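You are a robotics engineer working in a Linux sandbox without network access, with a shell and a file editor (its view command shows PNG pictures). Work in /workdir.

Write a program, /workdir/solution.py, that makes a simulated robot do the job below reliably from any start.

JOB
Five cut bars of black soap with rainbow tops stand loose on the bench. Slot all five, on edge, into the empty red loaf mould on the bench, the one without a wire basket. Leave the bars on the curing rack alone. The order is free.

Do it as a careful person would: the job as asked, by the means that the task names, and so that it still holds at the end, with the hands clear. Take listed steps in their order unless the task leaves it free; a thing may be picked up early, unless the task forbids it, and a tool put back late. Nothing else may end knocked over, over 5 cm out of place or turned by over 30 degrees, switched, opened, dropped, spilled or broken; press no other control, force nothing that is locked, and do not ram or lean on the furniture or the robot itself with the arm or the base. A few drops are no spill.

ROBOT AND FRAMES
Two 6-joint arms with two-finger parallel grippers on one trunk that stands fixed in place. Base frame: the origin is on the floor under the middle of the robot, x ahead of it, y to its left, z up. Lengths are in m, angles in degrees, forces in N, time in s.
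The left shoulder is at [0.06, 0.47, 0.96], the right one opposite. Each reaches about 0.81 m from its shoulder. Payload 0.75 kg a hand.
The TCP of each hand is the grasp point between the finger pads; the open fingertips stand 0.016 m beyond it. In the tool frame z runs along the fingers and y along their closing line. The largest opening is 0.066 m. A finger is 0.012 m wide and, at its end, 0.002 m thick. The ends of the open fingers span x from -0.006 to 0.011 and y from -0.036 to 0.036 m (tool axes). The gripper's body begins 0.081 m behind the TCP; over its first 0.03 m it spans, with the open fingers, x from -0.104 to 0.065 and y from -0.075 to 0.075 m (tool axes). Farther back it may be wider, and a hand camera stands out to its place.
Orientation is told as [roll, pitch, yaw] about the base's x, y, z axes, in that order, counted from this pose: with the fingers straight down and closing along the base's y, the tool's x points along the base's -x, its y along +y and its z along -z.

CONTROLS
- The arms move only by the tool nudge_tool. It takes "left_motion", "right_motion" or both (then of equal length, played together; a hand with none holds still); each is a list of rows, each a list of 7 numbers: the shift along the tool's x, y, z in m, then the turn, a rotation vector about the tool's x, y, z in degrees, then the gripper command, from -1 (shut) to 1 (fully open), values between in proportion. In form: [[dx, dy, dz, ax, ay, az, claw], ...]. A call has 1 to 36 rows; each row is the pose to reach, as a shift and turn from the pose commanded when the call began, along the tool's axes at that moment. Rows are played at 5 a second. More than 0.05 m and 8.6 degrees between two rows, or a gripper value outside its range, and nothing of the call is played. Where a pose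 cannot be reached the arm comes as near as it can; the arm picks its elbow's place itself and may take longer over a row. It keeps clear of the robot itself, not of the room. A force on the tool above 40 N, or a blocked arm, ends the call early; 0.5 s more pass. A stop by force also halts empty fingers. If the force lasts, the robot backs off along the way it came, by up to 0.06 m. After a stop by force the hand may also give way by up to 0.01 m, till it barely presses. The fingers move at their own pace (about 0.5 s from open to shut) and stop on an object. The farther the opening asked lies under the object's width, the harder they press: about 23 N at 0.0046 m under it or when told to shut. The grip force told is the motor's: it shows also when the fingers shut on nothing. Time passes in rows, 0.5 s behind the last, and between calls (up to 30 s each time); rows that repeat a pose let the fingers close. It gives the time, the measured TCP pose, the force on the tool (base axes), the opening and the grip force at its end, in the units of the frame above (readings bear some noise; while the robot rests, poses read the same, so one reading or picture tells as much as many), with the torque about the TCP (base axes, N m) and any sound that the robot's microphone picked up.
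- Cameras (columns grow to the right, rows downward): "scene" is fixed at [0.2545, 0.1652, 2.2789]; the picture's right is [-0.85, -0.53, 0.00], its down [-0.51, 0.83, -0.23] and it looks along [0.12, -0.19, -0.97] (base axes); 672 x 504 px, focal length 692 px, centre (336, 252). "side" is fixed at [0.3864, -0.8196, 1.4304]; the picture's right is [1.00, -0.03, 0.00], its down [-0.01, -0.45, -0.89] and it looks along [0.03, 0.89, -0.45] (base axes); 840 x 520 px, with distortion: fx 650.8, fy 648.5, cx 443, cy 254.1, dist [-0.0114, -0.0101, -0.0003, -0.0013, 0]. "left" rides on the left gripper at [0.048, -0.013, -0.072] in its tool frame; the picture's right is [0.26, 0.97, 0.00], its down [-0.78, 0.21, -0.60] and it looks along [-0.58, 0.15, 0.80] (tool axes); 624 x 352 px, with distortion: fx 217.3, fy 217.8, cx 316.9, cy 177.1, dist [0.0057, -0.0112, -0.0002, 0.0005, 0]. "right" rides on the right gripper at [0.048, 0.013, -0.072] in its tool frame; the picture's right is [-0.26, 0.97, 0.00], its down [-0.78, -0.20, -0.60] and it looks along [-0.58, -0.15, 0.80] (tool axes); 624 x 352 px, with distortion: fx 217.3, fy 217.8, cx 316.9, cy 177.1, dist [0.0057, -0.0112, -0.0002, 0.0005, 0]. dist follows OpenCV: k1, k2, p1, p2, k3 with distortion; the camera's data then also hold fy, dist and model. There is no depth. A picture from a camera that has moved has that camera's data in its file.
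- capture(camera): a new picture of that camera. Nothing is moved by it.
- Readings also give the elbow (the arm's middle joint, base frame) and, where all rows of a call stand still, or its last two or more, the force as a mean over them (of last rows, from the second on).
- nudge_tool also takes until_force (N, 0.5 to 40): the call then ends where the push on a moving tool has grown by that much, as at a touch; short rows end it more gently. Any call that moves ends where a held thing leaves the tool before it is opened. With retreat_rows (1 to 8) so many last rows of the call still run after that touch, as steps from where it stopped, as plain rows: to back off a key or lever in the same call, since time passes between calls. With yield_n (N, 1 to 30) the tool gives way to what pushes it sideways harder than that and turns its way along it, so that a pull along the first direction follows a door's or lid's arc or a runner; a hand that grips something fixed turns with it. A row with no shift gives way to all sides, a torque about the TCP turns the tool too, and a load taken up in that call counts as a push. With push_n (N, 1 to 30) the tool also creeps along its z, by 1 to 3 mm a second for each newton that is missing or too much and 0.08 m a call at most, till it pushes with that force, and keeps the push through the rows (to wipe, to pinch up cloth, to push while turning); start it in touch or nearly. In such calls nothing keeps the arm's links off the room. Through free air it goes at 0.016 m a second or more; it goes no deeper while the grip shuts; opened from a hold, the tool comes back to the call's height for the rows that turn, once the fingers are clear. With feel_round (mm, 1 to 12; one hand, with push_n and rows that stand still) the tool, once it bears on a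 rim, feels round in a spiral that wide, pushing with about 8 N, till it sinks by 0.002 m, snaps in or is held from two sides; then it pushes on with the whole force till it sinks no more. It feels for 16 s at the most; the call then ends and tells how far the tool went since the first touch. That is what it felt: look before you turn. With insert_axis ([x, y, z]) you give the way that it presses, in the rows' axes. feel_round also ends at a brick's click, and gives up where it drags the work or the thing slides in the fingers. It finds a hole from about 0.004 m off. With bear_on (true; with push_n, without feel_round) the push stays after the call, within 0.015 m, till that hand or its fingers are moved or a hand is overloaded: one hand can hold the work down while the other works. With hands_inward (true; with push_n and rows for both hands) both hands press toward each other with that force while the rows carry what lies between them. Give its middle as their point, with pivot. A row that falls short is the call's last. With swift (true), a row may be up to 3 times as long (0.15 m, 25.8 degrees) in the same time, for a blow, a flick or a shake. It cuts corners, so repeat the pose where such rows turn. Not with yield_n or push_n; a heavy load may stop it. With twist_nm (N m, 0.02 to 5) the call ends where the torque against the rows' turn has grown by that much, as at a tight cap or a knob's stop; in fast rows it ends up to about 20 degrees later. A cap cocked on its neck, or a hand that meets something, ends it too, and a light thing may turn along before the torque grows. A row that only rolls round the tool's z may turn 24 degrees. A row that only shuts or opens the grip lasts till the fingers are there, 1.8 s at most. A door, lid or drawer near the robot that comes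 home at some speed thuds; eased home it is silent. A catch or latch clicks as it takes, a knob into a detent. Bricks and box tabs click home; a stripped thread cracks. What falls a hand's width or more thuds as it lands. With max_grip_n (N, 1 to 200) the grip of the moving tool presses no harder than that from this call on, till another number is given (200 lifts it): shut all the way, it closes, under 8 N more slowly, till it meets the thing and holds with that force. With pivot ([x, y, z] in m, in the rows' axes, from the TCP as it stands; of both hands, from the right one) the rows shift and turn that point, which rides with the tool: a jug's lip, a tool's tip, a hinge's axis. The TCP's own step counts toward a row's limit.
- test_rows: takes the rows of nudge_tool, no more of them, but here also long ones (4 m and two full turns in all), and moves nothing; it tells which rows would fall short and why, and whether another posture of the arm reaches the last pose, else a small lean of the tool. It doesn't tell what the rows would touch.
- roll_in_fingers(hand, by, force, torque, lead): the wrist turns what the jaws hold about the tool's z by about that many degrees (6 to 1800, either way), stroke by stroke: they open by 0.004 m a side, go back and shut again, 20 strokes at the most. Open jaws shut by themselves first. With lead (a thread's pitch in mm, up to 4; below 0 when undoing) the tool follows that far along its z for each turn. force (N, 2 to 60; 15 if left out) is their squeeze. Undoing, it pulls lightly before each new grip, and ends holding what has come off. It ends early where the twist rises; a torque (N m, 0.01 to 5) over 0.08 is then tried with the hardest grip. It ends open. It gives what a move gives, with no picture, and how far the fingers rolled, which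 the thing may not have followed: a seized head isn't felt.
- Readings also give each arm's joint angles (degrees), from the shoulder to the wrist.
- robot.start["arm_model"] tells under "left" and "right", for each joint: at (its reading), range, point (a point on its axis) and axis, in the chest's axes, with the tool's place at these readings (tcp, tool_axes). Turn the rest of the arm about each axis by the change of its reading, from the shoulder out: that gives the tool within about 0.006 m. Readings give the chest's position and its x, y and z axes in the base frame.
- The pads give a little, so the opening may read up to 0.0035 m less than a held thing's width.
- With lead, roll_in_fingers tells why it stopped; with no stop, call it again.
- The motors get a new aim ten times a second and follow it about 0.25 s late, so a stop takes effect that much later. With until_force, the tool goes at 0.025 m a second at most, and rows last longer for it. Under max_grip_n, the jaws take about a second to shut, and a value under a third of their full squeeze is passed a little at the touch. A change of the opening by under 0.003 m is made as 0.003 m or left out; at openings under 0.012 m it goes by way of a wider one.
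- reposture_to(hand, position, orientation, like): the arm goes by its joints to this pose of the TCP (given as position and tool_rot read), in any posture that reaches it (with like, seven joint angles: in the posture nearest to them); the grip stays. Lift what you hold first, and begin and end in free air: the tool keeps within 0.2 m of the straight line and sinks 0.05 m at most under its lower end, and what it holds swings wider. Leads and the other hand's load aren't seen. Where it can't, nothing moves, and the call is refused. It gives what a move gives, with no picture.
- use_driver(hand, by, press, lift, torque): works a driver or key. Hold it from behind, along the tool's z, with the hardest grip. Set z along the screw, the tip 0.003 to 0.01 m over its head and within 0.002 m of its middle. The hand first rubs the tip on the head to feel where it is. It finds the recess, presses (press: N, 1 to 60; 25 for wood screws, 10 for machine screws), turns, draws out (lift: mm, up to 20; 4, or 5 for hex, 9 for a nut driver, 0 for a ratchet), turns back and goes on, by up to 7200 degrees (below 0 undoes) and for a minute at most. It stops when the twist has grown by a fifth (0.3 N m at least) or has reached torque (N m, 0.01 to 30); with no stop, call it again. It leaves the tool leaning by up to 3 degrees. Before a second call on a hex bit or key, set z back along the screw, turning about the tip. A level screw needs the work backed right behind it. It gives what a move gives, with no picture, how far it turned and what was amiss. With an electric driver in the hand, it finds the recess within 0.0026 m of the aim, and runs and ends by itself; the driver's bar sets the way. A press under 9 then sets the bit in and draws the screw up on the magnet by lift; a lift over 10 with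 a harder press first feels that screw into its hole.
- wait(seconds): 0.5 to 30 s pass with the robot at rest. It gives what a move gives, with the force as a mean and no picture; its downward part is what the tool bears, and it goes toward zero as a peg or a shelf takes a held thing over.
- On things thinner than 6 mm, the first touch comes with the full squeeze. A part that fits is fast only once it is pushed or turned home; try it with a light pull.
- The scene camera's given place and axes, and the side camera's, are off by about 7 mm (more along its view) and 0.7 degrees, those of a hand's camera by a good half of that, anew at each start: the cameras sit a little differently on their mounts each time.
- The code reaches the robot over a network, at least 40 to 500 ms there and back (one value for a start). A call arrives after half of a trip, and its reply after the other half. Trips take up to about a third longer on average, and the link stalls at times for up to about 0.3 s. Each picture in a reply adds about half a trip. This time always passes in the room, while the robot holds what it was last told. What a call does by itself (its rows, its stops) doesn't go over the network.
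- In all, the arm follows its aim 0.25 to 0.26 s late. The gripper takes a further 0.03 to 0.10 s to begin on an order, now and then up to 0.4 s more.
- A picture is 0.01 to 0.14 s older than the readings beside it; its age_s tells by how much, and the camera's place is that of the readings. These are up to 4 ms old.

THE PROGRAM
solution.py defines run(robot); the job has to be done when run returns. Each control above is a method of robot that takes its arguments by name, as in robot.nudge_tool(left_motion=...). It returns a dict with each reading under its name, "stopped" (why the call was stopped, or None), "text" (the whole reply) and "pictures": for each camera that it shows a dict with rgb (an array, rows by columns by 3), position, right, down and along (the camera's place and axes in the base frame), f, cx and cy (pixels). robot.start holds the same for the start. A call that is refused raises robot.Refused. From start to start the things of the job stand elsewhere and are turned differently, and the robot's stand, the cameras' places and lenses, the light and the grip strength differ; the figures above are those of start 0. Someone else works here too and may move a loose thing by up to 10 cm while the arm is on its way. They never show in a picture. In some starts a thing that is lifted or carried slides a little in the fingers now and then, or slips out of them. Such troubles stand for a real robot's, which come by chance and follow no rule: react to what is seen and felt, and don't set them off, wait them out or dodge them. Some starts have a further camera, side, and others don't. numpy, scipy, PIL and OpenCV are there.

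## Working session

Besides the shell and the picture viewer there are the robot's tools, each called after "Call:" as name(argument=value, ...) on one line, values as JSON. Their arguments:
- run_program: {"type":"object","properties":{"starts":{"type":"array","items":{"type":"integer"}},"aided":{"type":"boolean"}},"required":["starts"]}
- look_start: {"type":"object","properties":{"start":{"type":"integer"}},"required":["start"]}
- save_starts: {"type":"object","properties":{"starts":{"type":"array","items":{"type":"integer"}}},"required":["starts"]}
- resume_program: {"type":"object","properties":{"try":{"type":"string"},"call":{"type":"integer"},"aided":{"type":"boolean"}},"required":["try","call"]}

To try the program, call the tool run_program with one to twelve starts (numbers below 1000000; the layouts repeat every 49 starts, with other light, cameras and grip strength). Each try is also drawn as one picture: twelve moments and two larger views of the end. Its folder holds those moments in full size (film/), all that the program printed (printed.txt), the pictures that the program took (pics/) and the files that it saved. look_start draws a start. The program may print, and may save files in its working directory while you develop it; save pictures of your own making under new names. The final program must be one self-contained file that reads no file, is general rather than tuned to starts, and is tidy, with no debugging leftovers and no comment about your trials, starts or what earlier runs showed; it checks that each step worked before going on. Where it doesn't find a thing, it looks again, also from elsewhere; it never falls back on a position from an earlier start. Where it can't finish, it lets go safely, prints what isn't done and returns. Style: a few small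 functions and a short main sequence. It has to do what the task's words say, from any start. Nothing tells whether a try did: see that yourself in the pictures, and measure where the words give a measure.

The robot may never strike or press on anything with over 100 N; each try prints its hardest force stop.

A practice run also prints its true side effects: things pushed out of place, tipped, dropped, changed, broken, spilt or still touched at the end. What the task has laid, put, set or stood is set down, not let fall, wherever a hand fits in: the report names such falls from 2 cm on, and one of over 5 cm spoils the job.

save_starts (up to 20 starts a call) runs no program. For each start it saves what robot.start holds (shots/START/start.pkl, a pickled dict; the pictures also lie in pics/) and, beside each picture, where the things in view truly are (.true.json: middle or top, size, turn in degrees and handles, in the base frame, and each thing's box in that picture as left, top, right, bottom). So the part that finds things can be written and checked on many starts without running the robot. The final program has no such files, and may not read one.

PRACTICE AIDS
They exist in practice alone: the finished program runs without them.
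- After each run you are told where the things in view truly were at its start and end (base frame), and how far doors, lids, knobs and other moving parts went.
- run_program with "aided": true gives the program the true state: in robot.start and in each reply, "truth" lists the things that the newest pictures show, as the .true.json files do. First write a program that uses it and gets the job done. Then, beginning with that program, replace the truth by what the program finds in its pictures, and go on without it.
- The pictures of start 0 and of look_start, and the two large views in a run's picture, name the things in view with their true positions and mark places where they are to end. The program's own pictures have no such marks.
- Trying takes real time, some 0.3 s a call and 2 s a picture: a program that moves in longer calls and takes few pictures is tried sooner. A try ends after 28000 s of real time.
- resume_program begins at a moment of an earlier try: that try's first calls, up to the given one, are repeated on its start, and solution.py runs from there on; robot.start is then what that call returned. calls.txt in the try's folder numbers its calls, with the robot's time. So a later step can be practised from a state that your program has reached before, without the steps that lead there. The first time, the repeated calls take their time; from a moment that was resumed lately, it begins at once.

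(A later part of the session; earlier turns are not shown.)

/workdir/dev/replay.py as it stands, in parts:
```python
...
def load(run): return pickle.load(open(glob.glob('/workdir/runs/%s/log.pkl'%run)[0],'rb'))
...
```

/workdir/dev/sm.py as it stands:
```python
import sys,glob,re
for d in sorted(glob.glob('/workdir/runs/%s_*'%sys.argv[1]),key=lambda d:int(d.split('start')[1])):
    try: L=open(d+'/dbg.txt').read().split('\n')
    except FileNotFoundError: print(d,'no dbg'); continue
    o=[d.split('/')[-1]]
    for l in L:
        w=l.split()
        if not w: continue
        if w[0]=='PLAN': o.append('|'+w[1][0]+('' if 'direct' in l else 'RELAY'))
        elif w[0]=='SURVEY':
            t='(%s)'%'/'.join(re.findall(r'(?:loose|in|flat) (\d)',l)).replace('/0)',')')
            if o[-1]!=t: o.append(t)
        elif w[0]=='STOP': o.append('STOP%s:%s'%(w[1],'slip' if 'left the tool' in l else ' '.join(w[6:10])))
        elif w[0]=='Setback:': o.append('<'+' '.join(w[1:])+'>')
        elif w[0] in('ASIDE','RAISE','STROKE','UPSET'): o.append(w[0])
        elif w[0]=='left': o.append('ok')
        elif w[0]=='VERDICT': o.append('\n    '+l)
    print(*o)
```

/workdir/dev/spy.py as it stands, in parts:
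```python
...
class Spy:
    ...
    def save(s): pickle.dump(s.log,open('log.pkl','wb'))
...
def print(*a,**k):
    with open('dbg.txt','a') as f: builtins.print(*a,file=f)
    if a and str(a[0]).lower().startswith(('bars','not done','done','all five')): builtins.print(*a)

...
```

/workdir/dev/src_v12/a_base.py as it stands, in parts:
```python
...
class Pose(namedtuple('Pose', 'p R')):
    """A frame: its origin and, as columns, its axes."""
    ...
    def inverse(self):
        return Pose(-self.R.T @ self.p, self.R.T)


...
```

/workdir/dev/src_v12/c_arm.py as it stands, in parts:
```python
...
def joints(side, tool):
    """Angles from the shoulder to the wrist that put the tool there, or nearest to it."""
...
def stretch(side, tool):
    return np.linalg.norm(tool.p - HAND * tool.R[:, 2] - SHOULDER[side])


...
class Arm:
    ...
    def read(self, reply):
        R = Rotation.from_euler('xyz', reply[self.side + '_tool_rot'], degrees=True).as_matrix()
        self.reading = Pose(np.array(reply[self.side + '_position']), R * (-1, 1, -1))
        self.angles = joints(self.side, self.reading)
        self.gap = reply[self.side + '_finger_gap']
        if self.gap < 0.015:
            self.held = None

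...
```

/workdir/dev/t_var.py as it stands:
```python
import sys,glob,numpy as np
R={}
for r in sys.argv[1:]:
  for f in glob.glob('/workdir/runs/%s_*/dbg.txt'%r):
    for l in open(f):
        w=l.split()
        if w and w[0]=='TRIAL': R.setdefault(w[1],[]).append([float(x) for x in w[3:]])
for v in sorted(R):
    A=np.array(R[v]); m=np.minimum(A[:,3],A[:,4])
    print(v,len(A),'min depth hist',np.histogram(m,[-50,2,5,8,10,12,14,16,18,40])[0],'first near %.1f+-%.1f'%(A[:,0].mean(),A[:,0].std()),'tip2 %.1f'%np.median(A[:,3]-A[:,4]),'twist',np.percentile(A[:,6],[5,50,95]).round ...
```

Call:
run_program(starts=[1021,1045,114,123,151,171,180,184,1025,153], aided=true)

```text
start 1021: the program ran to its end; ended at 1260 s after 561 calls; force stops 0; side effects: none; picture: runs/055_start1021/film.png
truly, at the start (base frame, m): bar of rainbow soap middle [0.423, 0.043, 0.936], turned -158.0 degrees; spare mould top [0.435, -0.05, 0.906], turned 0.0 degrees; bar of rainbow soap middle [0.379, -0.144, 0.936], turned 20.0 degrees; bar of rainbow soap middle [0.408, 0.165, 0.936], turned 50.0 degrees; bar of rainbow soap middle [0.428, -0.319, 0.936], turned 106.0 degrees; bar of rainbow soap middle [0.549, -0.221, 0.936], turned -34.0 degrees; empty loaf mould middle [0.435, -0.05, 0.947], turned 0.0 degrees; pink spatula spoon middle [0.612, 0.208, 0.904], turned -47.0 degrees
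truly, at the end (base frame, m): bar of rainbow soap middle [0.428, -0.06, 0.942], turned -96.0 degrees; bar of rainbow soap middle [0.467, -0.064, 0.942], turned 84.0 degrees; bar of rainbow soap middle [0.345, -0.052, 0.942], turned 84.0 degrees; bar of rainbow soap middle [0.503, -0.068, 0.942], turned 84.0 degrees; bar of rainbow soap middle [0.393, -0.057, 0.942], turned -96.0 degrees; soap trimming middle [0.423, -0.874, 0.906], turned -18.0 degrees; lid middle [0.35, -1.055, 1.106], turned -110.0 degrees; soap trimming middle [0.453, -0.831, 0.904], turned -65.0 degrees; washing-up liquid middle [0.35, -1.055, 1.006], turned -110.0 degrees; soap trimming middle [0.418, -0.963, 0.905], turned 76.0 degrees; soap trimming middle [0.451, -0.917, 0.904], turned 29.0 degrees
truly, parts that move: top left drawer unit drawer slides from 0 (shut) to 475 (open) mm: 0 at the start, 0 to 0 on the way, 0 at the end; kitchen scale tare button slides from 0 (shut) to 2 (open) mm: -0 at the start, -0 to -0 on the way, -0 at the end; dial turns from 0 (shut) to 355 (open) degrees: 0 at the start, 0 to 0 on the way, 0 at the end; microwave door turns from 0 (shut) to 100 (open) degrees: 0 at the start, 0 to 0 on the way, 0 at the end; top right drawer unit drawer slides from 0 (shut) to 475 (open) mm: 0 at the start, 0 to 0 on the way, 0 at the end
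All five bars are on edge in the mould.

start 1045: the program ran to its end; ended at 1015 s after 504 calls; force stops 0; side effects: none; picture: runs/055_start1045/film.png
truly, at the start (base frame, m): bar of rainbow soap middle [0.291, 0.206, 0.936], turned 155.0 degrees; spare mould top [0.341, 0.054, 0.906], turned -179.0 degrees; bar of rainbow soap middle [0.3, -0.205, 0.936], turned 87.0 degrees; bar of rainbow soap middle [0.4, 0.195, 0.936], turned 161.0 degrees; bar of rainbow soap middle [0.386, -0.184, 0.936], turned 162.0 degrees; bar of rainbow soap middle [0.446, -0.076, 0.936], turned -133.0 degrees; empty loaf mould middle [0.341, 0.054, 0.947], turned -179.0 degrees; pink spatula spoon middle [0.562, 0.358, 0.904], turned -47.0 degrees
truly, at the end (base frame, m): bar of rainbow soap middle [0.437, 0.072, 0.942], turned 99.0 degrees; spare mould top [0.345, 0.057, 0.906], turned -171.0 degrees; bar of rainbow soap middle [0.25, 0.042, 0.942], turned -81.0 degrees; bar of rainbow soap middle [0.392, 0.065, 0.942], turned 99.0 degrees; bar of rainbow soap middle [0.347, 0.057, 0.942], turned -81.0 degrees; bar of rainbow soap middle [0.301, 0.05, 0.942], turned -81.0 degrees; lid middle [0.3, -0.905, 1.106], turned -110.0 degrees; washing-up liquid middle [0.3, -0.905, 1.006], turned -110.0 degrees; soap trimming middle [0.373, -0.724, 0.906], turned -18.0 degrees; soap trimming middle [0.368, -0.813, 0.905], turned 76.0 degrees; soap trimming middle [0.401, -0.767, 0.904], turned 29.0 degrees; soap trimming middle [0.403, -0.681, 0.904], turned -65.0 degrees
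truly, parts that move: top left drawer unit drawer slides from 0 (shut) to 475 (open) mm: 0 at the start, 0 to 0 on the way, 0 at the end; microwave door turns from 0 (shut) to 100 (open) degrees: 0 at the start, 0 to 0 on the way, 0 at the end; kitchen scale tare button slides from 0 (shut) to 2 (open) mm: -0 at the start, -0 to -0 on the way, -0 at the end; dial turns from 0 (shut) to 355 (open) degrees: 0 at the start, 0 to 0 on the way, 0 at the end
All five bars are on edge in the mould.

start 114: the program ran to its end; ended at 1371 s after 540 calls; force stops 0; side effects: none; picture: runs/055_start114/film.png
truly, at the start (base frame, m): bar of rainbow soap middle [0.291, 0.206, 0.936], turned 155.0 degrees; spare mould top [0.341, 0.054, 0.906], turned -179.0 degrees; bar of rainbow soap middle [0.3, -0.205, 0.936], turned 87.0 degrees; bar of rainbow soap middle [0.4, 0.195, 0.936], turned 161.0 degrees; bar of rainbow soap middle [0.386, -0.184, 0.936], turned 162.0 degrees; bar of rainbow soap middle [0.446, -0.076, 0.936], turned -133.0 degrees; empty loaf mould middle [0.341, 0.054, 0.947], turned -179.0 degrees; pink spatula spoon middle [0.562, 0.358, 0.904], turned -47.0 degrees
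truly, at the end (base frame, m): bar of rainbow soap middle [0.43, 0.082, 0.942], turned 102.0 degrees; spare mould top [0.346, 0.064, 0.906], turned -168.0 degrees; bar of rainbow soap middle [0.251, 0.043, 0.942], turned -78.0 degrees; bar of rainbow soap middle [0.39, 0.073, 0.942], turned 102.0 degrees; bar of rainbow soap middle [0.348, 0.064, 0.942], turned 102.0 degrees; bar of rainbow soap middle [0.3, 0.054, 0.942], turned -78.0 degrees; soap trimming middle [0.402, -0.681, 0.904], turned -65.0 degrees; batch card middle [0.305, 1.095, 0.9], turned 0.0 degrees
truly, parts that move: top left drawer unit drawer slides from 0 (shut) to 475 (open) mm: 0 at the start, 0 to 0 on the way, 0 at the end; microwave door turns from 0 (shut) to 100 (open) degrees: 0 at the start, 0 to 0 on the way, 0 at the end; top right drawer unit drawer slides from 0 (shut) to 475 (open) mm: 0 at the start, 0 to 0 on the way, 0 at the end; kitchen scale tare button slides from 0 (shut) to 2 (open) mm: -0 at the start, -0 to -0 on the way, -0 at the end; dial turns from 0 (shut) to 355 (open) degrees: 0 at the start, 0 to 0 on the way, 0 at the end
All five bars are on edge in the mould.

start 123: the program ran to its end; ended at 1127 s after 497 calls; force stops 0; side effects: none; picture: runs/055_start123/film.png
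truly, at the start (base frame, m): bar of rainbow soap middle [0.368, 0.162, 0.936], turned 34.0 degrees; spare mould top [0.464, -0.034, 0.906], turned -176.0 degrees; bar of rainbow soap middle [0.378, -0.349, 0.936], turned 179.0 degrees; bar of rainbow soap middle [0.5, 0.088, 0.936], turned -175.0 degrees; bar of rainbow soap middle [0.504, -0.3, 0.936], turned -8.0 degrees; bar of rainbow soap middle [0.582, -0.198, 0.936], turned -116.0 degrees; empty loaf mould middle [0.464, -0.034, 0.947], turned -176.0 degrees; key of the stick blender middle [0.595, 0.66, 1.208], slid to -0.0 (shut 0.0, open 0.003); stick blender middle [0.62, 0.66, 1.07], turned -90.0 degrees; kitchen scale tare button middle [0.624, 0.32, 0.919], slid to -0.0 (shut 0.0, open 0.002); mixing pitcher middle [0.704, 0.555, 0.978], turned -10.0 degrees; kitchen scale middle [0.71, 0.375, 0.909], turned -90.0 degrees; pink spatula spoon middle [0.612, 0.208, 0.904], turned -47.0 degrees; top left drawer unit drawer middle [0.521, 0.68, 0.765], slid to 0.0 (shut 0.0, open 0.475); dial middle [0.65, 0.78, 0.948], turned to 0.0 degrees (shut 0.0, open 355.0); kitchen timer middle [0.65, 0.78, 0.917], turned -80.0 degrees
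truly, at the end (base frame, m): bar of rainbow soap middle [0.479, -0.048, 0.942], turned 98.0 degrees; spare mould top [0.461, -0.05, 0.906], turned -172.0 degrees; bar of rainbow soap middle [0.504, -0.044, 0.942], turned -82.0 degrees; bar of rainbow soap middle [0.37, -0.064, 0.942], turned -82.0 degrees; bar of rainbow soap middle [0.453, -0.051, 0.942], turned -82.0 degrees; bar of rainbow soap middle [0.416, -0.057, 0.942], turned -82.0 degrees; batch card middle [0.355, 0.945, 0.9], turned 0.0 degrees; rubber stamp middle [0.49, 0.945, 0.939], turned -90.0 degrees
truly, parts that move: key of the stick blender slides from 0 (shut) to 3 (open) mm: -0 at the start, -0 to -0 on the way, -0 at the end; kitchen scale tare button slides from 0 (shut) to 2 (open) mm: -0 at the start, -0 to -0 on the way, -0 at the end; top left drawer unit drawer slides from 0 (shut) to 475 (open) mm: 0 at the start, 0 to 0 on the way, 0 at the end; dial turns from 0 (shut) to 355 (open) degrees: 0 at the start, 0 to 0 on the way, 0 at the end; top right drawer unit drawer slides from 0 (shut) to 475 (open) mm: 0 at the start, 0 to 0 on the way, 0 at the end; microwave door turns from 0 (shut) to 100 (open) degrees: 0 at the start, 0 to 0 on the way, 0 at the end; hot plate stir dial turns from 0 (shut) to 180 (open) degrees: 0 at the start, 0 to 0 on the way, 0 at the end; trigger of the thermometer slides from 0 (shut) to 5 (open) mm: -0 at the start, -0 to -0 on the way, -0 at the end
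All five bars are on edge in the mould.

start 151: the program ran to its end; ended at 4752 s after 2183 calls; force stops 41, the hardest at 60 N; side effects: spare mould was pushed out of place; picture: runs/055_start151/film.png
truly, at the start (base frame, m): bar of rainbow soap middle [0.247, 0.268, 0.936], turned 127.0 degrees; spare mould top [0.414, 0.039, 0.906], turned 0.0 degrees; bar of rainbow soap middle [0.364, -0.122, 0.936], turned -107.0 degrees; bar of rainbow soap middle [0.386, 0.184, 0.936], turned 130.0 degrees; bar of rainbow soap middle [0.281, -0.291, 0.936], turned 98.0 degrees; bar of rainbow soap middle [0.518, -0.129, 0.936], turned 53.0 degrees; empty loaf mould middle [0.414, 0.039, 0.947], turned 0.0 degrees; pink spatula spoon middle [0.562, 0.258, 0.904], turned -47.0 degrees; kitchen scale tare button middle [0.574, 0.37, 0.919], slid to -0.0 (shut 0.0, open 0.002)
truly, at the end (base frame, m): bar of rainbow soap middle [0.295, 0.077, 0.942], turned -98.0 degrees; spare mould top [0.259, 0.082, 0.906], turned -8.0 degrees; bar of rainbow soap middle [0.239, 0.085, 0.919], turned -98.0 degrees; bar of rainbow soap middle [0.339, 0.07, 0.942], turned 82.0 degrees; bar of rainbow soap middle [0.456, -0.357, 0.913], turned 98.0 degrees; bar of rainbow soap middle [0.419, 0.31, 0.936], turned -89.0 degrees; washing-up liquid middle [0.3, -1.005, 1.006], turned -110.0 degrees; batch card middle [0.305, 0.995, 0.9], turned 0.0 degrees; stick blender middle [0.57, 0.71, 1.07], turned -90.0 degrees; rubber stamp middle [0.44, 0.995, 0.939], turned -90.0 degrees
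truly, parts that move: kitchen scale tare button slides from 0 (shut) to 2 (open) mm: -0 at the start, -0 to -0 on the way, -0 at the end; top left drawer unit drawer slides from 0 (shut) to 475 (open) mm: 0 at the start, 0 to 0 on the way, 0 at the end; microwave door turns from 0 (shut) to 100 (open) degrees: 0 at the start, 0 to 0 on the way, 0 at the end; key of the stick blender slides from 0 (shut) to 3 (open) mm: -0 at the start, -0 to -0 on the way, -0 at the end; dial turns from 0 (shut) to 355 (open) degrees: 0 at the start, 0 to 0 on the way, 0 at the end
Not done: 3 of the bars not seen on edge in the mould.

start 171: the program ran to its end; ended at 900 s after 457 calls; force stops 0; side effects: none; picture: runs/055_start171/film.png
truly, at the start (base frame, m): bar of rainbow soap middle [0.319, 0.28, 0.936], turned 143.0 degrees; spare mould top [0.357, 0.01, 0.906], turned -6.0 degrees; bar of rainbow soap middle [0.254, -0.149, 0.936], turned -17.0 degrees; bar of rainbow soap middle [0.326, 0.133, 0.936], turned 39.0 degrees; bar of rainbow soap middle [0.317, -0.269, 0.936], turned -105.0 degrees; bar of rainbow soap middle [0.562, -0.201, 0.936], turned 106.0 degrees; empty loaf mould middle [0.357, 0.01, 0.947], turned -6.0 degrees; pink spatula spoon middle [0.562, 0.258, 0.904], turned -47.0 degrees; cup of green batter middle [0.67, -0.325, 0.95], turned -80.0 degrees
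truly, at the end (base frame, m): bar of rainbow soap middle [0.267, 0.015, 0.942], turned -101.0 degrees; bar of rainbow soap middle [0.409, -0.012, 0.942], turned -101.0 degrees; bar of rainbow soap middle [0.362, -0.003, 0.942], turned 79.0 degrees; bar of rainbow soap middle [0.316, 0.006, 0.942], turned -101.0 degrees; bar of rainbow soap middle [0.449, -0.019, 0.942], turned 79.0 degrees; soap trimming middle [0.373, -0.824, 0.906], turned -18.0 degrees; soap trimming middle [0.402, -0.781, 0.904], turned -65.0 degrees; batch card middle [0.305, 0.995, 0.9], turned 0.0 degrees; stick blender middle [0.57, 0.71, 1.07], turned -90.0 degrees; rubber stamp middle [0.44, 0.995, 0.939], turned -90.0 degrees
truly, parts that move: dial turns from 0 (shut) to 355 (open) degrees: 0 at the start, 0 to 0 on the way, 0 at the end; top left drawer unit drawer slides from 0 (shut) to 475 (open) mm: 0 at the start, 0 to 0 on the way, 0 at the end; top right drawer unit drawer slides from 0 (shut) to 475 (open) mm: 0 at the start, 0 to 0 on the way, 0 at the end; kitchen scale tare button slides from 0 (shut) to 2 (open) mm: -0 at the start, -0 to -0 on the way, -0 at the end; key of the stick blender slides from 0 (shut) to 3 (open) mm: -0 at the start, -0 to -0 on the way, -0 at the end; microwave door turns from 0 (shut) to 100 (open) degrees: 0 at the start, 0 to 0 on the way, 0 at the end
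All five bars are on edge in the mould.

start 180: the program ran to its end; ended at 1232 s after 555 calls; force stops 3, the hardest at 40 N; side effects: none; picture: runs/055_start180/film.png
truly, at the start (base frame, m): bar of rainbow soap middle [0.344, 0.277, 0.936], turned -51.0 degrees; spare mould top [0.386, -0.044, 0.906], turned -179.0 degrees; bar of rainbow soap middle [0.258, -0.18, 0.936], turned -142.0 degrees; bar of rainbow soap middle [0.461, 0.112, 0.936], turned 115.0 degrees; bar of rainbow soap middle [0.354, -0.279, 0.936], turned -111.0 degrees; bar of rainbow soap middle [0.469, -0.186, 0.936], turned 147.0 degrees; empty loaf mould middle [0.386, -0.044, 0.947], turned -179.0 degrees; pink spatula spoon middle [0.562, 0.258, 0.904], turned -47.0 degrees
truly, at the end (base frame, m): bar of rainbow soap middle [0.282, -0.057, 0.942], turned -90.0 degrees; bar of rainbow soap middle [0.414, -0.057, 0.942], turned -90.0 degrees; bar of rainbow soap middle [0.333, -0.057, 0.942], turned 90.0 degrees; bar of rainbow soap middle [0.462, -0.057, 0.942], turned -90.0 degrees; bar of rainbow soap middle [0.374, -0.057, 0.942], turned -90.0 degrees; soap trimming middle [0.373, -0.824, 0.906], turned -18.0 degrees; washing-up liquid middle [0.3, -1.005, 1.006], turned -110.0 degrees; soap trimming middle [0.403, -0.781, 0.904], turned -65.0 degrees; soap trimming middle [0.368, -0.913, 0.905], turned 76.0 degrees; soap trimming middle [0.401, -0.867, 0.904], turned 29.0 degrees; batch card middle [0.305, 0.995, 0.9], turned 0.0 degrees; key of the stick blender middle [0.545, 0.71, 1.208], slid to -0.0 (shut 0.0, open 0.003); stick blender middle [0.57, 0.71, 1.07], turned -90.0 degrees; rubber stamp middle [0.44, 0.995, 0.939], turned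 -90.0 degrees; sponge middle [0.555, -0.74, 0.916]
truly, parts that move: key of the stick blender slides from 0 (shut) to 3 (open) mm: -0 at the start, -0 to -0 on the way, -0 at the end; dial turns from 0 (shut) to 355 (open) degrees: 0 at the start, 0 to 0 on the way, 0 at the end; kitchen scale tare button slides from 0 (shut) to 2 (open) mm: -0 at the start, -0 to -0 on the way, -0 at the end; microwave door turns from 0 (shut) to 100 (open) degrees: 0 at the start, 0 to 0 on the way, 0 at the end; top right drawer unit drawer slides from 0 (shut) to 475 (open) mm: 0 at the start, 0 to 0 on the way, 0 at the end
All five bars are on edge in the mould.

start 184: the program ran to its end; ended at 1346 s after 578 calls; force stops 0; side effects: none; picture: runs/055_start184/film.png
truly, at the start (base frame, m): bar of rainbow soap middle [0.411, 0.236, 0.936], turned -143.0 degrees; spare mould top [0.35, 0.052, 0.906], turned -177.0 degrees; bar of rainbow soap middle [0.356, -0.176, 0.936], turned 46.0 degrees; bar of rainbow soap middle [0.353, 0.338, 0.936], turned -31.0 degrees; bar of rainbow soap middle [0.349, -0.093, 0.936], turned -178.0 degrees; bar of rainbow soap middle [0.523, -0.056, 0.936], turned -161.0 degrees; empty loaf mould middle [0.35, 0.052, 0.947], turned -177.0 degrees; pink spatula spoon middle [0.562, 0.358, 0.904], turned -47.0 degrees; wire basket middle [0.714, 0.102, 0.957], turned -79.0 degrees; rainbow soap loaf middle [0.715, 0.1, 0.952]; loaf mould middle [0.715, 0.1, 0.953], turned -79.0 degrees
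truly, at the end (base frame, m): bar of rainbow soap middle [0.451, 0.083, 0.942], turned 99.0 degrees; spare mould top [0.352, 0.067, 0.906], turned -171.0 degrees; bar of rainbow soap middle [0.257, 0.052, 0.942], turned -80.0 degrees; bar of rainbow soap middle [0.397, 0.074, 0.942], turned 99.0 degrees; bar of rainbow soap middle [0.35, 0.067, 0.942], turned -81.0 degrees; bar of rainbow soap middle [0.304, 0.059, 0.942], turned -81.0 degrees; lid middle [0.3, -0.905, 1.106], turned -110.0 degrees; washing-up liquid middle [0.3, -0.905, 1.006], turned -110.0 degrees; soap trimming middle [0.373, -0.724, 0.906], turned -18.0 degrees; soap trimming middle [0.368, -0.813, 0.905], turned 76.0 degrees; soap trimming middle [0.401, -0.767, 0.904], turned 29.0 degrees; soap trimming middle [0.403, -0.681, 0.904], turned -65.0 degrees
truly, parts that move: kitchen scale tare button slides from 0 (shut) to 2 (open) mm: -0 at the start, -0 to -0 on the way, -0 at the end; microwave door turns from 0 (shut) to 100 (open) degrees: 0 at the start, 0 to 0 on the way, 0 at the end; top left drawer unit drawer slides from 0 (shut) to 475 (open) mm: 0 at the start, 0 to 0 on the way, 0 at the end; dial turns from 0 (shut) to 355 (open) degrees: 0 at the start, 0 to 0 on the way, 0 at the end; microwave power dial turns from 0 (shut) to 180 (open) degrees: 180 at the start, 180 to 180 on the way, 180 at the end
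All five bars are on edge in the mould.

start 1025: the program ran to its end; ended at 1178 s after 488 calls; force stops 0; side effects: none; picture: runs/055_start1025/film.png
truly, at the start (base frame, m): bar of rainbow soap middle [0.263, 0.252, 0.936], turned -158.0 degrees; spare mould top [0.417, -0.024, 0.906], turned -7.0 degrees; bar of rainbow soap middle [0.306, -0.173, 0.936], turned -105.0 degrees; bar of rainbow soap middle [0.428, 0.188, 0.936], turned 124.0 degrees; bar of rainbow soap middle [0.41, -0.127, 0.936], turned -175.0 degrees; bar of rainbow soap middle [0.492, -0.209, 0.936], turned -38.0 degrees; empty loaf mould middle [0.417, -0.024, 0.947], turned -7.0 degrees; pink spatula spoon middle [0.562, 0.208, 0.904], turned -47.0 degrees; kitchen scale tare button middle [0.574, 0.32, 0.919], slid to -0.0 (shut 0.0, open 0.002)
truly, at the end (base frame, m): bar of rainbow soap middle [0.369, -0.024, 0.942], turned 82.0 degrees; spare mould top [0.415, -0.031, 0.906], turned -8.0 degrees; bar of rainbow soap middle [0.478, -0.039, 0.942], turned -98.0 degrees; bar of rainbow soap middle [0.405, -0.029, 0.942], turned 82.0 degrees; bar of rainbow soap middle [0.439, -0.034, 0.942], turned -98.0 degrees; bar of rainbow soap middle [0.32, -0.017, 0.942], turned -98.0 degrees; batch card middle [0.305, 0.945, 0.9], turned 0.0 degrees; rubber stamp middle [0.44, 0.945, 0.939], turned -90.0 degrees; key of the stick blender middle [0.545, 0.66, 1.208], slid to -0.0 (shut 0.0, open 0.003); stick blender middle [0.57, 0.66, 1.07], turned -90.0 degrees
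truly, parts that move: kitchen scale tare button slides from 0 (shut) to 2 (open) mm: -0 at the start, -0 to -0 on the way, -0 at the end; key of the stick blender slides from 0 (shut) to 3 (open) mm: -0 at the start, -0 to -0 on the way, -0 at the end; dial turns from 0 (shut) to 355 (open) degrees: 0 at the start, 0 to 0 on the way, 0 at the end; microwave door turns from 0 (shut) to 100 (open) degrees: 0 at the start, 0 to 0 on the way, 0 at the end; trigger of the thermometer slides from 0 (shut) to 5 (open) mm: -0 at the start, -0 to -0 on the way, -0 at the end; hot plate stir dial turns from 0 (shut) to 180 (open) degrees: 0 at the start, 0 to 0 on the way, 0 at the end
All five bars are on edge in the mould.

start 153: the program ran to its end; ended at 1175 s after 527 calls; force stops 0; side effects: none; picture: runs/055_start153/film.png
truly, at the start (base frame, m): bar of rainbow soap middle [0.314, 0.175, 0.936], turned -67.0 degrees; spare mould top [0.407, 0.027, 0.906], turned 177.0 degrees; bar of rainbow soap middle [0.304, -0.145, 0.936], turned 123.0 degrees; bar of rainbow soap middle [0.34, 0.265, 0.936], turned 25.0 degrees; bar of rainbow soap middle [0.314, -0.259, 0.936], turned -13.0 degrees; bar of rainbow soap middle [0.394, -0.119, 0.936], turned -83.0 degrees; empty loaf mould middle [0.407, 0.027, 0.947], turned 177.0 degrees; pink spatula spoon middle [0.562, 0.258, 0.904], turned -47.0 degrees; kitchen scale tare button middle [0.574, 0.37, 0.919], slid to -0.0 (shut 0.0, open 0.002)
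truly, at the end (base frame, m): bar of rainbow soap middle [0.432, 0.023, 0.942], turned -90.0 degrees; bar of rainbow soap middle [0.396, 0.023, 0.942], turned 90.0 degrees; bar of rainbow soap middle [0.461, 0.022, 0.942], turned 90.0 degrees; bar of rainbow soap middle [0.309, 0.022, 0.942], turned -90.0 degrees; bar of rainbow soap middle [0.358, 0.023, 0.942], turned -90.0 degrees; batch card middle [0.305, 0.995, 0.9], turned 0.0 degrees
truly, parts that move: kitchen scale tare button slides from 0 (shut) to 2 (open) mm: -0 at the start, -0 to -0 on the way, -0 at the end; microwave door turns from 0 (shut) to 100 (open) degrees: 0 at the start, 0 to 0 on the way, 0 at the end; top right drawer unit drawer slides from 0 (shut) to 475 (open) mm: 0 at the start, 0 to 0 on the way, 0 at the end; key of the stick blender slides from 0 (shut) to 3 (open) mm: -0 at the start, -0 to -0 on the way, -0 at the end; dial turns from 0 (shut) to 355 (open) degrees: 0 at the start, 0 to 0 on the way, 0 at the end
All five bars are on edge in the mould.
```

```bash
cd /workdir; python3 dev/t_var.py 055; python3 dev/sm.py 055 | cut -c1-2500
```

```text
G 83 min depth hist [ 8  1  2  1  0  1 15 29 26] first near 7.7+-1.8 tip2 -0.3 twist [-8.6 -3.   8. ] caught 4
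H 81 min depth hist [ 4  2  1  1  1  0  6 42 24] first near 7.0+-3.0 tip2 -0.5 twist [-7.9 -2.6 -0.4] caught 4
J 79 min depth hist [ 2  1  1  0  1  1 10 28 35] first near 7.4+-1.6 tip2 -0.6 twist [-6.4 -2.9 -0.6] caught 1
055_start114 (5/0/0) |l ok (4/1/0) |l ok (3/2/0) |r <the slot is out of reach with this grip> <the slot is out of reach with this grip> <the slot is out of reach with this grip> ASIDE (3/2/0) |l ok (2/3/0) |r ok (1/4/0) |r <the slot is out of reach with this grip> <the slot is out of reach with this grip> <the slot is out of reach with this grip> ASIDE (1/4/0) |r ok (0/5/0) 
    VERDICT in-1/0/0 in-44/0/0 in-85/0/0 in47/0/0 in97/0/0 mould moved [ 5. 10.] 11.0
055_start123 (5/0/0) |r ok (4/1/0) |r <the slot is out of reach with this grip> <the slot is out of reach with this grip> <the slot is out of reach with this grip> ASIDE (4/1/0) |l ok (3/2/0) |r ok (2/3/0) |r ok (1/4/0) |l <the slot is out of reach with this grip> <the slot is out of reach with this grip> <the slot is out of reach with this grip> ASIDE (1/4/0) |r ok (0/5/0) 
    VERDICT in-18/0/0 in-43/0/0 in45/0/0 in8/0/0 in92/0/0 mould moved [ -3. -16.] 4.0
055_start151 (5/0/0) |l <the bar has caught on the rim> ok (4/1/0) |l ok (3/2/0) |r STOP280:(right hand): the force STOP283:(right hand): the force <the slot is out of reach with this grip> <the slot is out of reach with this grip> <the slot is out of reach with this grip> ASIDE STOP286:(right hand): the force STOP288:(right hand): the force STOP290:(right hand): the force STOP292:(right hand): the force STOP294:(right hand): the force <the hand does not come up> ASIDE STOP298:(right hand): the force STOP300:(right hand): the force STOP302:(right hand): the force STOP304:(right hand): the force STOP306:(right hand): the force <the hand does not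 come up> ASIDE STOP310:(right hand): the force STOP312:(right hand): the force STOP314:(right hand): the force STOP316:(right hand): the force STOP318:(right hand): the force <the hand does not come up> ASIDE STOP322:(right hand): the force STOP324:(right hand): the force STOP326:(right hand): the force STOP328:(right hand): the force STOP330:(right hand): the force <the hand does not come up> ASIDE STOP334:(right hand): the force STOP336:(right hand): the force STOP338:(right hand): the force STOP340:(right hand): the force STOP342:slip <the hand does not come up> (2/2/1) |r <the bar does not go down to the floor> <the bar does not go down to the floor> STOP427:(right hand): the force STOP430:(right hand): the force <the bar does not go down to the floor> ASIDE (2/2/1) |r <the bar does not go down to the floor> <the bar does not go down to the floor> <the hand does not come up> ASIDE (2/2/1) |r STOP555:slip <the bar has slipped out> (1/2/2) |r <the bar does not go down to the floor> <the bar does not go down to the floor> STOP648:(right hand): the force <the bar does not go down to the floor> ASIDE (1/2/1) |r <the bar does not go down to the floor> <the bar does not go down to the floor> <the bar has jammed between the walls> ASIDE (1/2/1) |r <the bar does not go down to the floor> <the bar does not go down to the floor> STOP827:(right hand): the force <the bar does not go down to the floor> ASIDE (1/2/1) |r STOP869:slip <the bar has slipped out> (1/2/1) |r <the bar does not go down to the floor> <the bar does not go down to the floor> STOP938:(right hand): the force STOP940:(right hand): the force <the hand does not come up> ASIDE (1/2/1) |r <the bar does not go down to the floor> <the bar does not go down to the floor> <NOMOULD> STOP1034:(right hand): the force <the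 bar has caught on the rim> ASIDE (1/2/1) |r <th
    VERDICT OUT[0.419, 0.31, 0.936]/0 OUT[0.456, -0.357, 0.913]/90 in-20/-23/90 in36/0/0 in80/0/0 mould moved [-155.   43.] -8.0
055_start153 (5/0/0) |l ok (4/1/0) |l <the slot is out of reach with this grip> <the slot is out of reach with this grip> <the slot is out of reach with this grip> ASIDE (4/1/0) |l ok (3/2/0) |r <the bar has caught on the rim> <the slot is out of reach with this grip> <the slot is out of reach with this grip> ASIDE (3/2/0) |r STOP320:slip <the bar has slipped out> (3/2/0) |r ok (2/3/0) |r ok (1/4/0) |r <the slot is out of reach with this grip> <the slot is out of reach with this grip> <the slot is out of reach with this grip> ASIDE (1/4/0) |r ok (0/5/0) 
    VERDICT in-27/0/0 in-56/0/0 in46/0/0 in8/0/0 in95/0/0 mould moved [-3. -5.] 3.0
055_start171 (5/0/0) |r ok (4/1/0) |r <the slot is out of reach with this grip> <the slot is out of reach with this grip> <the slot is out of reach with this grip> ASIDE (4/1/0) |r ok (3/2/0) |l ok (2/3/0) |r ok (1/4/0) |l ok (0/5/0) 
    VERDICT in-45/0/0 in-95/0/0 in0/0/0 in48/0/0 in89/0/0 mould moved [  4. -13.] -5.0
055_start180 (5/0/0) |r <the slot is out of reach with this grip> <the slot is out of reach with this grip> <the slot is out of reach with this grip> ASIDE (5/0/0) |r ok (4/1/0) |r ok (3/2/0) |l <the slot is out of reach with this grip> <the slot is out of reach with this grip> <the slot is out of reach with this grip> ASIDE STOP277:(left hand): the force STOP279:(left hand): the force (3/2/0) |r ok (2/3/0) |r <the bar has landed on the rim> STOP425:(right hand): the force <the bar does not show in the fingers> <the slot is out of reach with this grip> ASIDE (2/3/0) |l ok (1/4/0) |r ok (0/5/0) 
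    VERDICT in-35/0/0 in-84/0/0 in4/0/0 in44/0/0 in96/0/0 mould moved [ -8. -13.] 359.0
055_start184 (5/0/0) |l ok (4/1/0) |l ok (3/2/0) |r ok (2/3/0) |r <the slot is out of reach with this grip> <the slot is out of reach with this grip> <the slot is out of reach with this grip> ASIDE (2/3/0) |r ok (1/4/0) |r <the bar has caught on the rim> <the slot is out of reach with this grip> <the slot is out of reach with this grip> ASIDE (1/4/0) |r <the bar has caught on the rim> <the slot is out of reach with this grip> <the slot is out of reach with this grip> ASIDE (1/4/0) |r ok (0/5/0) 
    VERDICT in-100/0/0 in-45/0/0 in1/0/0 in48/0/0 in96/0/0 mould moved [ 2. 15.] 6.0
055_start1021 (5/0/0) |r <the slot is out of reach with this grip> <the slot is out of reach with this grip> <the slot is out of reach with this grip> ASIDE (5/0/0) |r ok (4/1/0) |r ok (3/2/0) |r STOP268:slip <the bar has slipped out> <the bar has slipped out> (3/2/0) |lRELAY ASIDE (3/2/0) |r ok (2/3/0) |r ok (1/4/0) |l <the bar has caught on the rim> <the slot is out of reach with this grip> <the slot is out of reach with this grip> ASIDE (1/4/0) |l ok (0/5/0) 
    VERDICT in-44/0/0 in-9/0/0 in-92/0/0 in30/0/0 in66/0/0 mould moved [  2. -11.] -6.0
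055_start1025 (5/0/0) |r <the bar has caught on the rim> ok (4/1/0) |r <the slot is out of reach with this grip> <the slot is out of reach with this grip> <the slot is out of reach with this grip> ASIDE (4/1/0) |r ok (3/2/0) |r <the slot is out of reach with this grip> <the slot is out of reach with this grip> <the slot is out of reach with this grip> ASIDE (3/2/0) |l ok (2/3/0) |l ok (1/4/0) |r <the slot is out of reach with this grip> <the slot is out of reach with this grip> <the slot is out of reach with this grip> ASIDE (1/4/0) |r ok (0/5/0) 
    VERDICT in-10/0/0 in-46/0/0 in-96/0/0 in24/0/0 in63/0/0 mould moved [-2. -7.] -1.0
055_start1045 (5/0/0) |l ok (4/1/0) |l ok (3/2/0) |r ok (2/3/0) |r <the bar has caught on the rim> ok (1/4/0) |r ok (0/5/0) 
    VERDICT in-1/0/0 in-47/0/0 in-93/0/0 in44/0/0 in96/0/0 mould moved [4. 3.] 8.0
```

View /workdir/runs/055_start151/film.png

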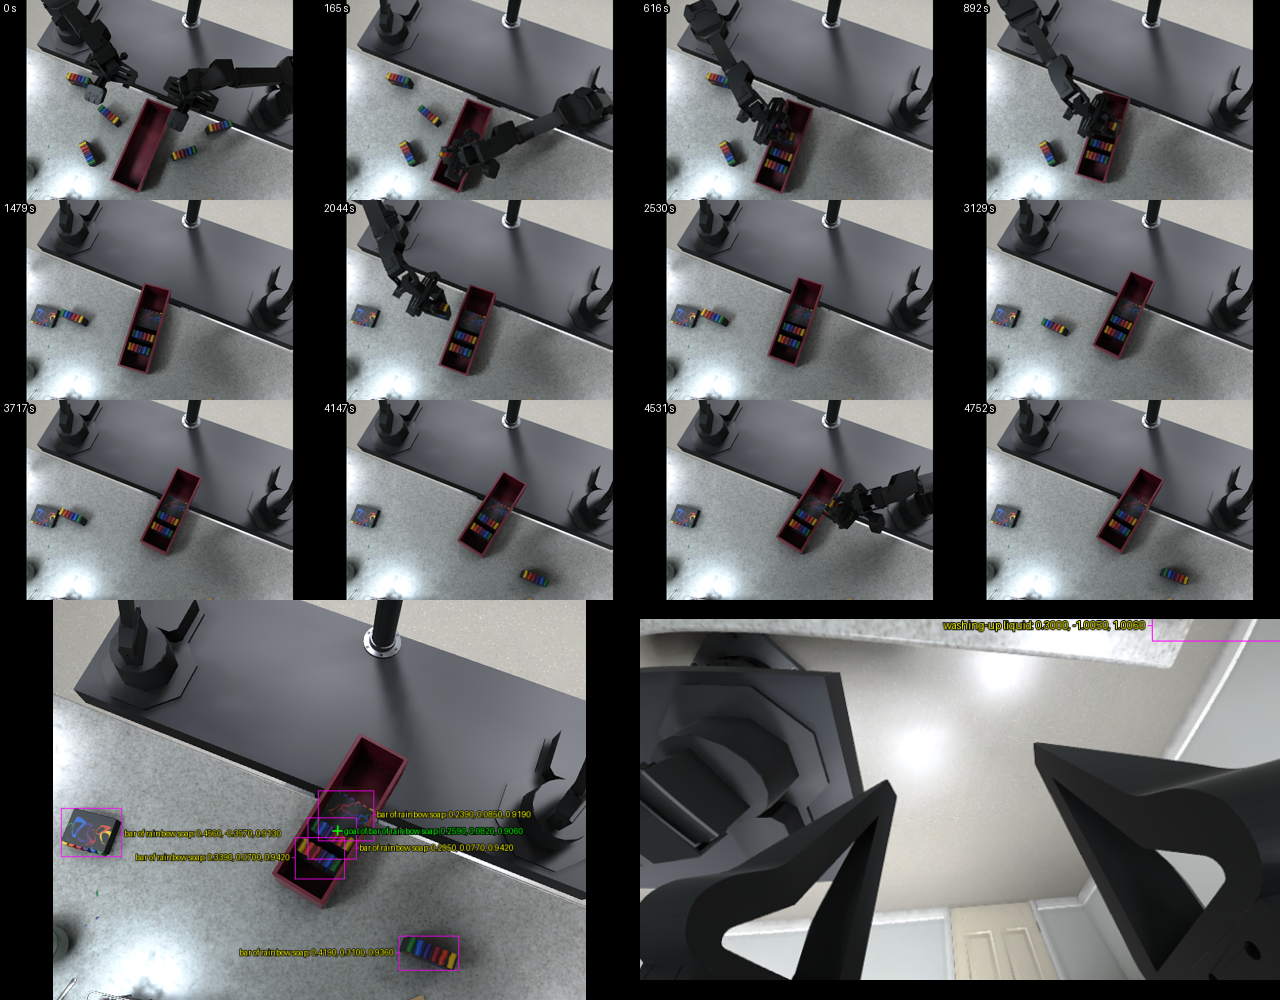

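```bash
cd /workdir; grep -n "STOP 280" runs/055_start151/dbg.txt; awk '/PLAN/{n++} n==3' runs/055_start151/dbg.txt | cut -c1-250 | grep -v "^   TEXT" | head -75 | tail -52
```

```text
201:   STOP 280 stopped in row 20 (right hand): the force on the tool passed its limit at 40 N (the readings are from after the stop); the commanded pose is now the measured one
      track [ 0.  -0.3  2.1] 0.07 gap 0.0254
     ends 4 -14 play 1.5 est [0.3 15.0 93.4 | 2.4 11.4 -1.6] true along -14 across 8 z 92 tilt 18 yaw 2 M [0.415, 0.046, 0.948] 2.0
      track [-0.2  0.   2.2] 0.08 gap 0.0254
     ends 21 21 play -0.1 est [0.5 11.6 67.5 | 1.9 0.0 0.3] true along -14 across 1 z 66 tilt 13 yaw 1 M [0.415, 0.046, 0.947] 2.0
TRIAL H right 3.6 -13.9 0.7 20.9 21.0 -0.1 -4.3
      track [-0.3  0.6 -1.6] 0.09 gap 0.0254
   low [0.5 -1.1 -0.1 | -0.2 0.1 -0.2] 62/42
      track [ 0.1 -0.4  2.5] 0.09 gap 0.0254
     ends 5 -14 play 2.2 est [-0.2 16.6 92.5 | 2.3 11.8 -1.9] true along -12 across 8 z 92 tilt 18 yaw 1 M [0.415, 0.046, 0.948] 2.0
      track [-0.2 -0.4  2.9] 0.07 gap 0.0254
     ends 23 22 play 1.0 est [-0.7 10.0 66.2 | 1.9 0.7 0.9] true along -14 across 1 z 65 tilt 13 yaw 1 M [0.415, 0.046, 0.947] 2.0
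TRIAL H right 4.6 -13.7 1.2 22.9 22.1 0.7 -5.4
      track [-3.9  5.9  1.4] 0.11 gap 0.0252
   low [-0.3 -0.8 0.7 | -0.2 0.1 -0.1] 63/41
      track [-0.1 -0.3  2. ] 0.09 gap 0.0252
     ends 4 -13 play 1.6 est [0.2 15.3 92.9 | 2.2 11.4 -1.6] true along -13 across 8 z 92 tilt 18 yaw 1 M [0.415, 0.045, 0.948] 2.0
   STOP 280 stopped in row 20 (right hand): the force on the tool passed its limit at 40 N (the readings are from after the stop); the commanded pose is now the measured one
      track [-0.7 -0.5  5.3] 0.08 gap 0.0252
     ends 12 6 play 2.7 est [-2.0 14.1 79.4 | 2.5 4.5 -0.1] true along -12 across 2 z 78 tilt 14 yaw 1 M [0.414, 0.046, 0.948] 2.0
TRIAL J right 4.1 -13.5 0.7 12.2 5.5 1.7 -7.3
   STOP 283 stopped in row 5 (right hand): the force on the tool passed its limit at 40 N (the readings are from after the stop); the commanded pose is now the measured one
Setback: the slot is out of reach with this grip
Setback: the slot is out of reach with this grip
Setback: the slot is out of reach with this grip
      track [-0.1  0.2 -0.3] 0.08 gap 0.0252
   spare cost 1.7
   ASIDE [272.6 -100.0 900.0 | -0.0 0.0 135.0]
   STOP 286 stopped in row 4 (right hand): the force on the tool passed its limit at 40 N (the readings are from after the stop); the commanded pose is now the measured one
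   STOP 288 stopped in row 4 (right hand): the force on the tool passed its limit at 40 N (the readings are from after the stop); the commanded pose is now the measured one
   STOP 290 stopped in row 6 (right hand): the force on the tool passed its limit at 40 N (the readings are from after the stop); the commanded pose is now the measured one
   STOP 292 stopped in row 5 (right hand): the force on the tool passed its limit at 40 N (the readings are from after the stop); the commanded pose is now the measured one
   STOP 294 stopped in row 6 (right hand): the force on the tool passed its limit at 40 N (the readings are from after the stop); the commanded pose is now the measured one
Setback: the hand does not come up
      track [-0.4  0.5  2.4] 0.09 gap 0.0252
   spare cost 1.7
   ASIDE [272.6 -100.0 900.0 | -0.0 0.0 135.0]
   STOP 298 stopped in row 4 (right hand): the force on the tool passed its limit at 40 N (the readings are from after the stop); the commanded pose is now the measured one
   STOP 300 stopped in row 5 (right hand): the force on the tool passed its limit at 40 N (the readings are from after the stop); the commanded pose is now the measured one
   STOP 302 stopped in row 6 (right hand): the force on the tool passed its limit at 40 N (the readings are from after the stop); the commanded pose is now the measured one
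   STOP 304 stopped in row 5 (right hand): the force on the tool passed its limit at 40 N (the readings are from after the stop); the commanded pose is now the measured one
   STOP 306 stopped in row 4 (right hand): the force on the tool passed its limit at 40 N (the readings are from after the stop); the commanded pose is now the measured one
Setback: the hand does not come up
      track [-0.8  1.1  1.9] 0.11 gap 0.0254
   spare cost 1.7
   ASIDE [272.6 -100.0 900.0 | -0.0 0.0 135.0]
   STOP 310 stopped in row 5 (right hand): the force on the tool passed its limit at 40 N (the readings are from after the stop); the commanded pose is now the measured one
   STOP 312 stopped in row 8 (right hand): the force on the tool passed its limit at 40 N (the readings are from after the stop); the commanded pose is now the measured one
   STOP 314 stopped in row 5 (right hand): the force on the tool passed its limit at 40 N (the readings are from after the stop); the commanded pose is now the measured one
   STOP 316 stopped in row 7 (right hand): the force on the tool passed its limit at 40 N (the readings are from after the stop); the commanded pose is now the measured one
   STOP 318 stopped in row 6 (right hand): the force on the tool passed its limit at 40 N (the readings are from after the stop); the commanded pose is now the measured one
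Setback: the hand does not come up
      track [-1.2  0.7  5. ] 0.13 gap 0.0252
```

```bash
cd /workdir; ls runs/055_start151/ | head; ls runs/055_start151/pics | wc -l;  sed -n '272,300p' runs/055_start151/calls.txt | cut -c1-260
```

```text
calls.txt
dbg.txt
film
film.png
pics
printed.txt
solution.py
1428
272 620.8 s nudge_tool
273 621.0 s capture
274 626.7 s nudge_tool
275 627.5 s nudge_tool
276 630.0 s nudge_tool
277 630.2 s capture
278 635.8 s nudge_tool
279 640.5 s nudge_tool
280 645.1 s nudge_tool
281 646.0 s reposture_to
282 646.2 s capture
283 648.6 s nudge_tool
284 649.5 s reposture_to
285 649.8 s capture
286 654.3 s nudge_tool
287 655.2 s reposture_to
288 656.7 s nudge_tool
289 657.6 s reposture_to
290 659.4 s nudge_tool
291 660.3 s reposture_to
292 661.9 s nudge_tool
293 662.8 s reposture_to
294 664.7 s nudge_tool
295 665.6 s reposture_to
296 666.7 s nudge_tool
297 666.9 s capture
298 671.4 s nudge_tool
299 672.3 s reposture_to
300 673.9 s nudge_tool
```

```bash
cd /workdir; ls runs/055_start151/pics | grep -E '^2[789]|^30' | head -30; cat > /tmp/q.py <<'E'
import json,glob,sys,numpy as np
src=''.join(open(f).read() for f in sorted(glob.glob('/workdir/dev/src/[a-d]_*.py')))
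exec(src)
def cam(f):
    d=json.load(open(f)); return Pose(np.array(d['position']),Rotation.from_matrix(np.array([d[k] for k in ('right','down','along')]).T).as_matrix())
eye=Pose(np.array([0.048,0.013,-0.072]),Rotation.from_matrix(np.array([[-0.26,0.97,0],[-0.78,-0.2,-0.6],[-0.58,-0.15,0.8]]).T).as_matrix())
for f in sorted(glob.glob('/workdir/runs/055_start151/pics/*_right.json'),key=lambda f:int(f.split('/')[-1].split('_')[0])):
    if 'true' in f: continue
    n=int(f.split('/')[-1].split('_')[0])
    if int(sys.argv[1])<=n<=int(sys.argv[2]):
        T=cam(f)@eye.inverse(); print(n,np.round(T.p,3),np.round(joints('right',T),1),'%.3f'%stretch('right',T))
E
python3 /tmp/q.py 0 2000 | head -5
```

```text
272_right.json
272_right.png
274_right.json
274_right.png
278_right.json
278_right.png
280_right.json
280_right.png
284_right.json
284_right.png
287_right.json
287_right.png
290_right.json
290_right.png
294_right.json
294_right.png
297_right.json
297_right.png
300_right.json
300_right.png
305_right.json
305_right.png
308_right.json
308_right.png
0 [ 0.272 -0.098  1.123] [6.03e+01 2.86e+01 4.32e+01 1.00e-01 1.09e+02 6.04e+01] 0.563
27 [ 0.256 -0.018  1.17 ] [ 80.1  22.1  53.7 -35.8  80.1 160.9] 0.541
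30 [ 0.315 -0.092  1.178] [ 56.2   5.2  73.3  -0.4  59.  139. ] 0.486
32 [ 0.406 -0.12   1.169] [ 31.7  21.8  54.5  36.1  79.5 108.3] 0.539
262 [ 0.367 -0.105  1.056] [ 41.6  10.1  92.7  32.6  39.7 130.1] 0.418Traceback (most recent call last):
  File "/tmp/q.py", line 11, in <module>
    T=cam(f)@eye.inverse(); print(n,np.round(T.p,3),np.round(joints('right',T),1),'%.3f'%stretch('right',T))
                            ~~~~~^^^^^^^^^^^^^^^^^^^^^^^^^^^^^^^^^^^^^^^^^^^^^^^^^^^^^^^^^^^^^^^^^^^^^^^^^^^
BrokenPipeError: [Errno 32] Broken pipe
```

```bash
cd /workdir; cat runs/055_start151/pics/300_right.json; python3 /tmp/q.py 262 400 | sed -n '1,200p' | awk 'NR>18' | head -40
```

```text
{"position": [0.3803, 0.0622, 1.1331], "right": [0.9835, -0.1574, 0.0887], "down": [-0.1533, -0.9868, -0.0522], "along": [0.0957, 0.0377, -0.9947], "f": 217.3, "cx": 316.9, "cy": 177.1, "fy": 217.8, "dist": [0.0057, -0.0112, -0.0002, 0.0005, 0], "model": "radial", "age_s": 0.019}325 [0.388 0.067 1.067] [ 56.7  48.9  27.1   6.3  71.4 140.7] 0.589
329 [0.386 0.07  1.067] [ 56.9  49.8  25.5   6.4  72.2 141.1] 0.591
341 [0.382 0.063 1.068] [ 56.9  48.3  27.3   6.5  73.3 140.9] 0.589
354 [0.377 0.056 1.07 ] [ 57.   47.4  28.2   6.1  74.8 141. ] 0.588
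366 [0.372 0.044 1.074] [ 56.9  45.4  30.1   5.7  76.7 141.2] 0.585
379 [0.366 0.031 1.079] [ 56.8  44.1  30.6   5.4  80.2 141.4] 0.584
```

```bash
cd /workdir/runs/055_start151/pics; python3 - <<'E'
from PIL import Image
fs=[325,329,341,354,366,379]
W=Image.new('RGB',(624*2,352*3))
for k,f in enumerate(fs): W.paste(Image.open('%d_right.png'%f),(624*(k%2),352*(k//2)))
W.save('/tmp/m.png')
E
awk '/PLAN/{n++} n==3' ../dbg.txt | grep "TEXT" | head -8 | cut -c1-330;  awk '/PLAN/{n++} n==3' ../dbg.txt | head -3; python3 /tmp/q.py 262 325 | tail -18
```

```text
   TEXT 280 stopped in row 20 (right hand): the force on the tool passed its limit at 40 N (the readings are from after the stop); the commanded pose is now the measured one
   TEXT 283 stopped in row 5 (right hand): the force on the tool passed its limit at 40 N (the readings are from after the stop); the commanded pose is now the measured one
   TEXT 286 stopped in row 4 (right hand): the force on the tool passed its limit at 40 N (the readings are from after the stop); the commanded pose is now the measured one
   TEXT 288 stopped in row 4 (right hand): the force on the tool passed its limit at 40 N (the readings are from after the stop); the commanded pose is now the measured one
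   TEXT 290 stopped in row 6 (right hand): the force on the tool passed its limit at 40 N (the readings are from after the stop); the commanded pose is now the measured one
   TEXT 292 stopped in row 5 (right hand): the force on the tool passed its limit at 40 N (the readings are from after the stop); the commanded pose is now the measured one
   TEXT 294 stopped in row 6 (right hand): the force on the tool passed its limit at 40 N (the readings are from after the stop); the commanded pose is now the measured one
   TEXT 298 stopped in row 4 (right hand): the force on the tool passed its limit at 40 N (the readings are from after the stop); the commanded pose is now the measured one
 PLAN right bar [ 0.356 -0.126] grip [-19.0 0.0 68.0 | 0.0 45.0 0.0] gap 0.055 slot [-6.0e-03 -6.0e-03  1.0e+01  4.1e-02] direct
   hover [-2.8 -1.6 2.1 | 0.0 0.0 0.2]
   near [-0.6 -0.2 0.8 | 0.0 0.0 0.2] tool [0.4 0.9 -1.2 | -0.1 0.3 0.2]
265 [ 0.367 -0.103  1.012] [ 41.9  12.8  98.2  39.1  33.1 122. ] 0.397
268 [ 0.367 -0.103  0.971] [ 42.   16.1 102.4  46.9  27.6 112.3] 0.380
272 [ 0.402 -0.072  1.107] [ 39.4  19.6  71.4  34.   54.  111. ] 0.492
274 [ 0.396 -0.055  1.091] [39.3 18.9 80.5 51.1 44.1 96.5] 0.463
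278 [0.39  0.054 1.073] [ 50.3  34.   61.4  39.6  39.6 112.2] 0.521
280 [0.389 0.07  1.048] [ 53.7  41.4  48.   20.6  50.9 128.2] 0.553
284 [ 0.398 -0.043  1.094] [ 41.1  20.9  76.1  45.1  44.9 102.6] 0.477
287 [0.389 0.053 1.072] [ 50.5  34.2  60.6  37.3  40.7 114.2] 0.523
290 [0.388 0.07  1.048] [ 53.9  42.1  46.4  19.1  52.8 129.6] 0.557
294 [ 0.396 -0.037  1.094] [ 42.3  21.6  74.2  41.3  45.2 106.6] 0.483
297 [0.388 0.052 1.074] [ 51.   34.3  59.2  33.1  42.2 118.4] 0.527
300 [0.389 0.069 1.046] [ 54.6  43.2  43.7  15.6  55.9 132.7] 0.562
305 [ 0.395 -0.024  1.096] [ 44.7  23.7  69.5  34.1  46.8 114.1] 0.498
308 [0.391 0.052 1.074] [ 51.5  35.1  56.5  28.4  44.5 123. ] 0.534
311 [0.388 0.069 1.045] [ 55.3  45.   39.6  12.3  60.2 135.1] 0.570
316 [ 0.395 -0.011  1.096] [ 46.9  26.5  63.8  27.1  50.1 121.4] 0.514
320 [0.388 0.053 1.082] [ 53.2  37.4  48.4  18.5  53.4 132.2] 0.553
325 [0.388 0.067 1.067] [ 56.7  48.9  27.1   6.3  71.4 140.7] 0.589
```

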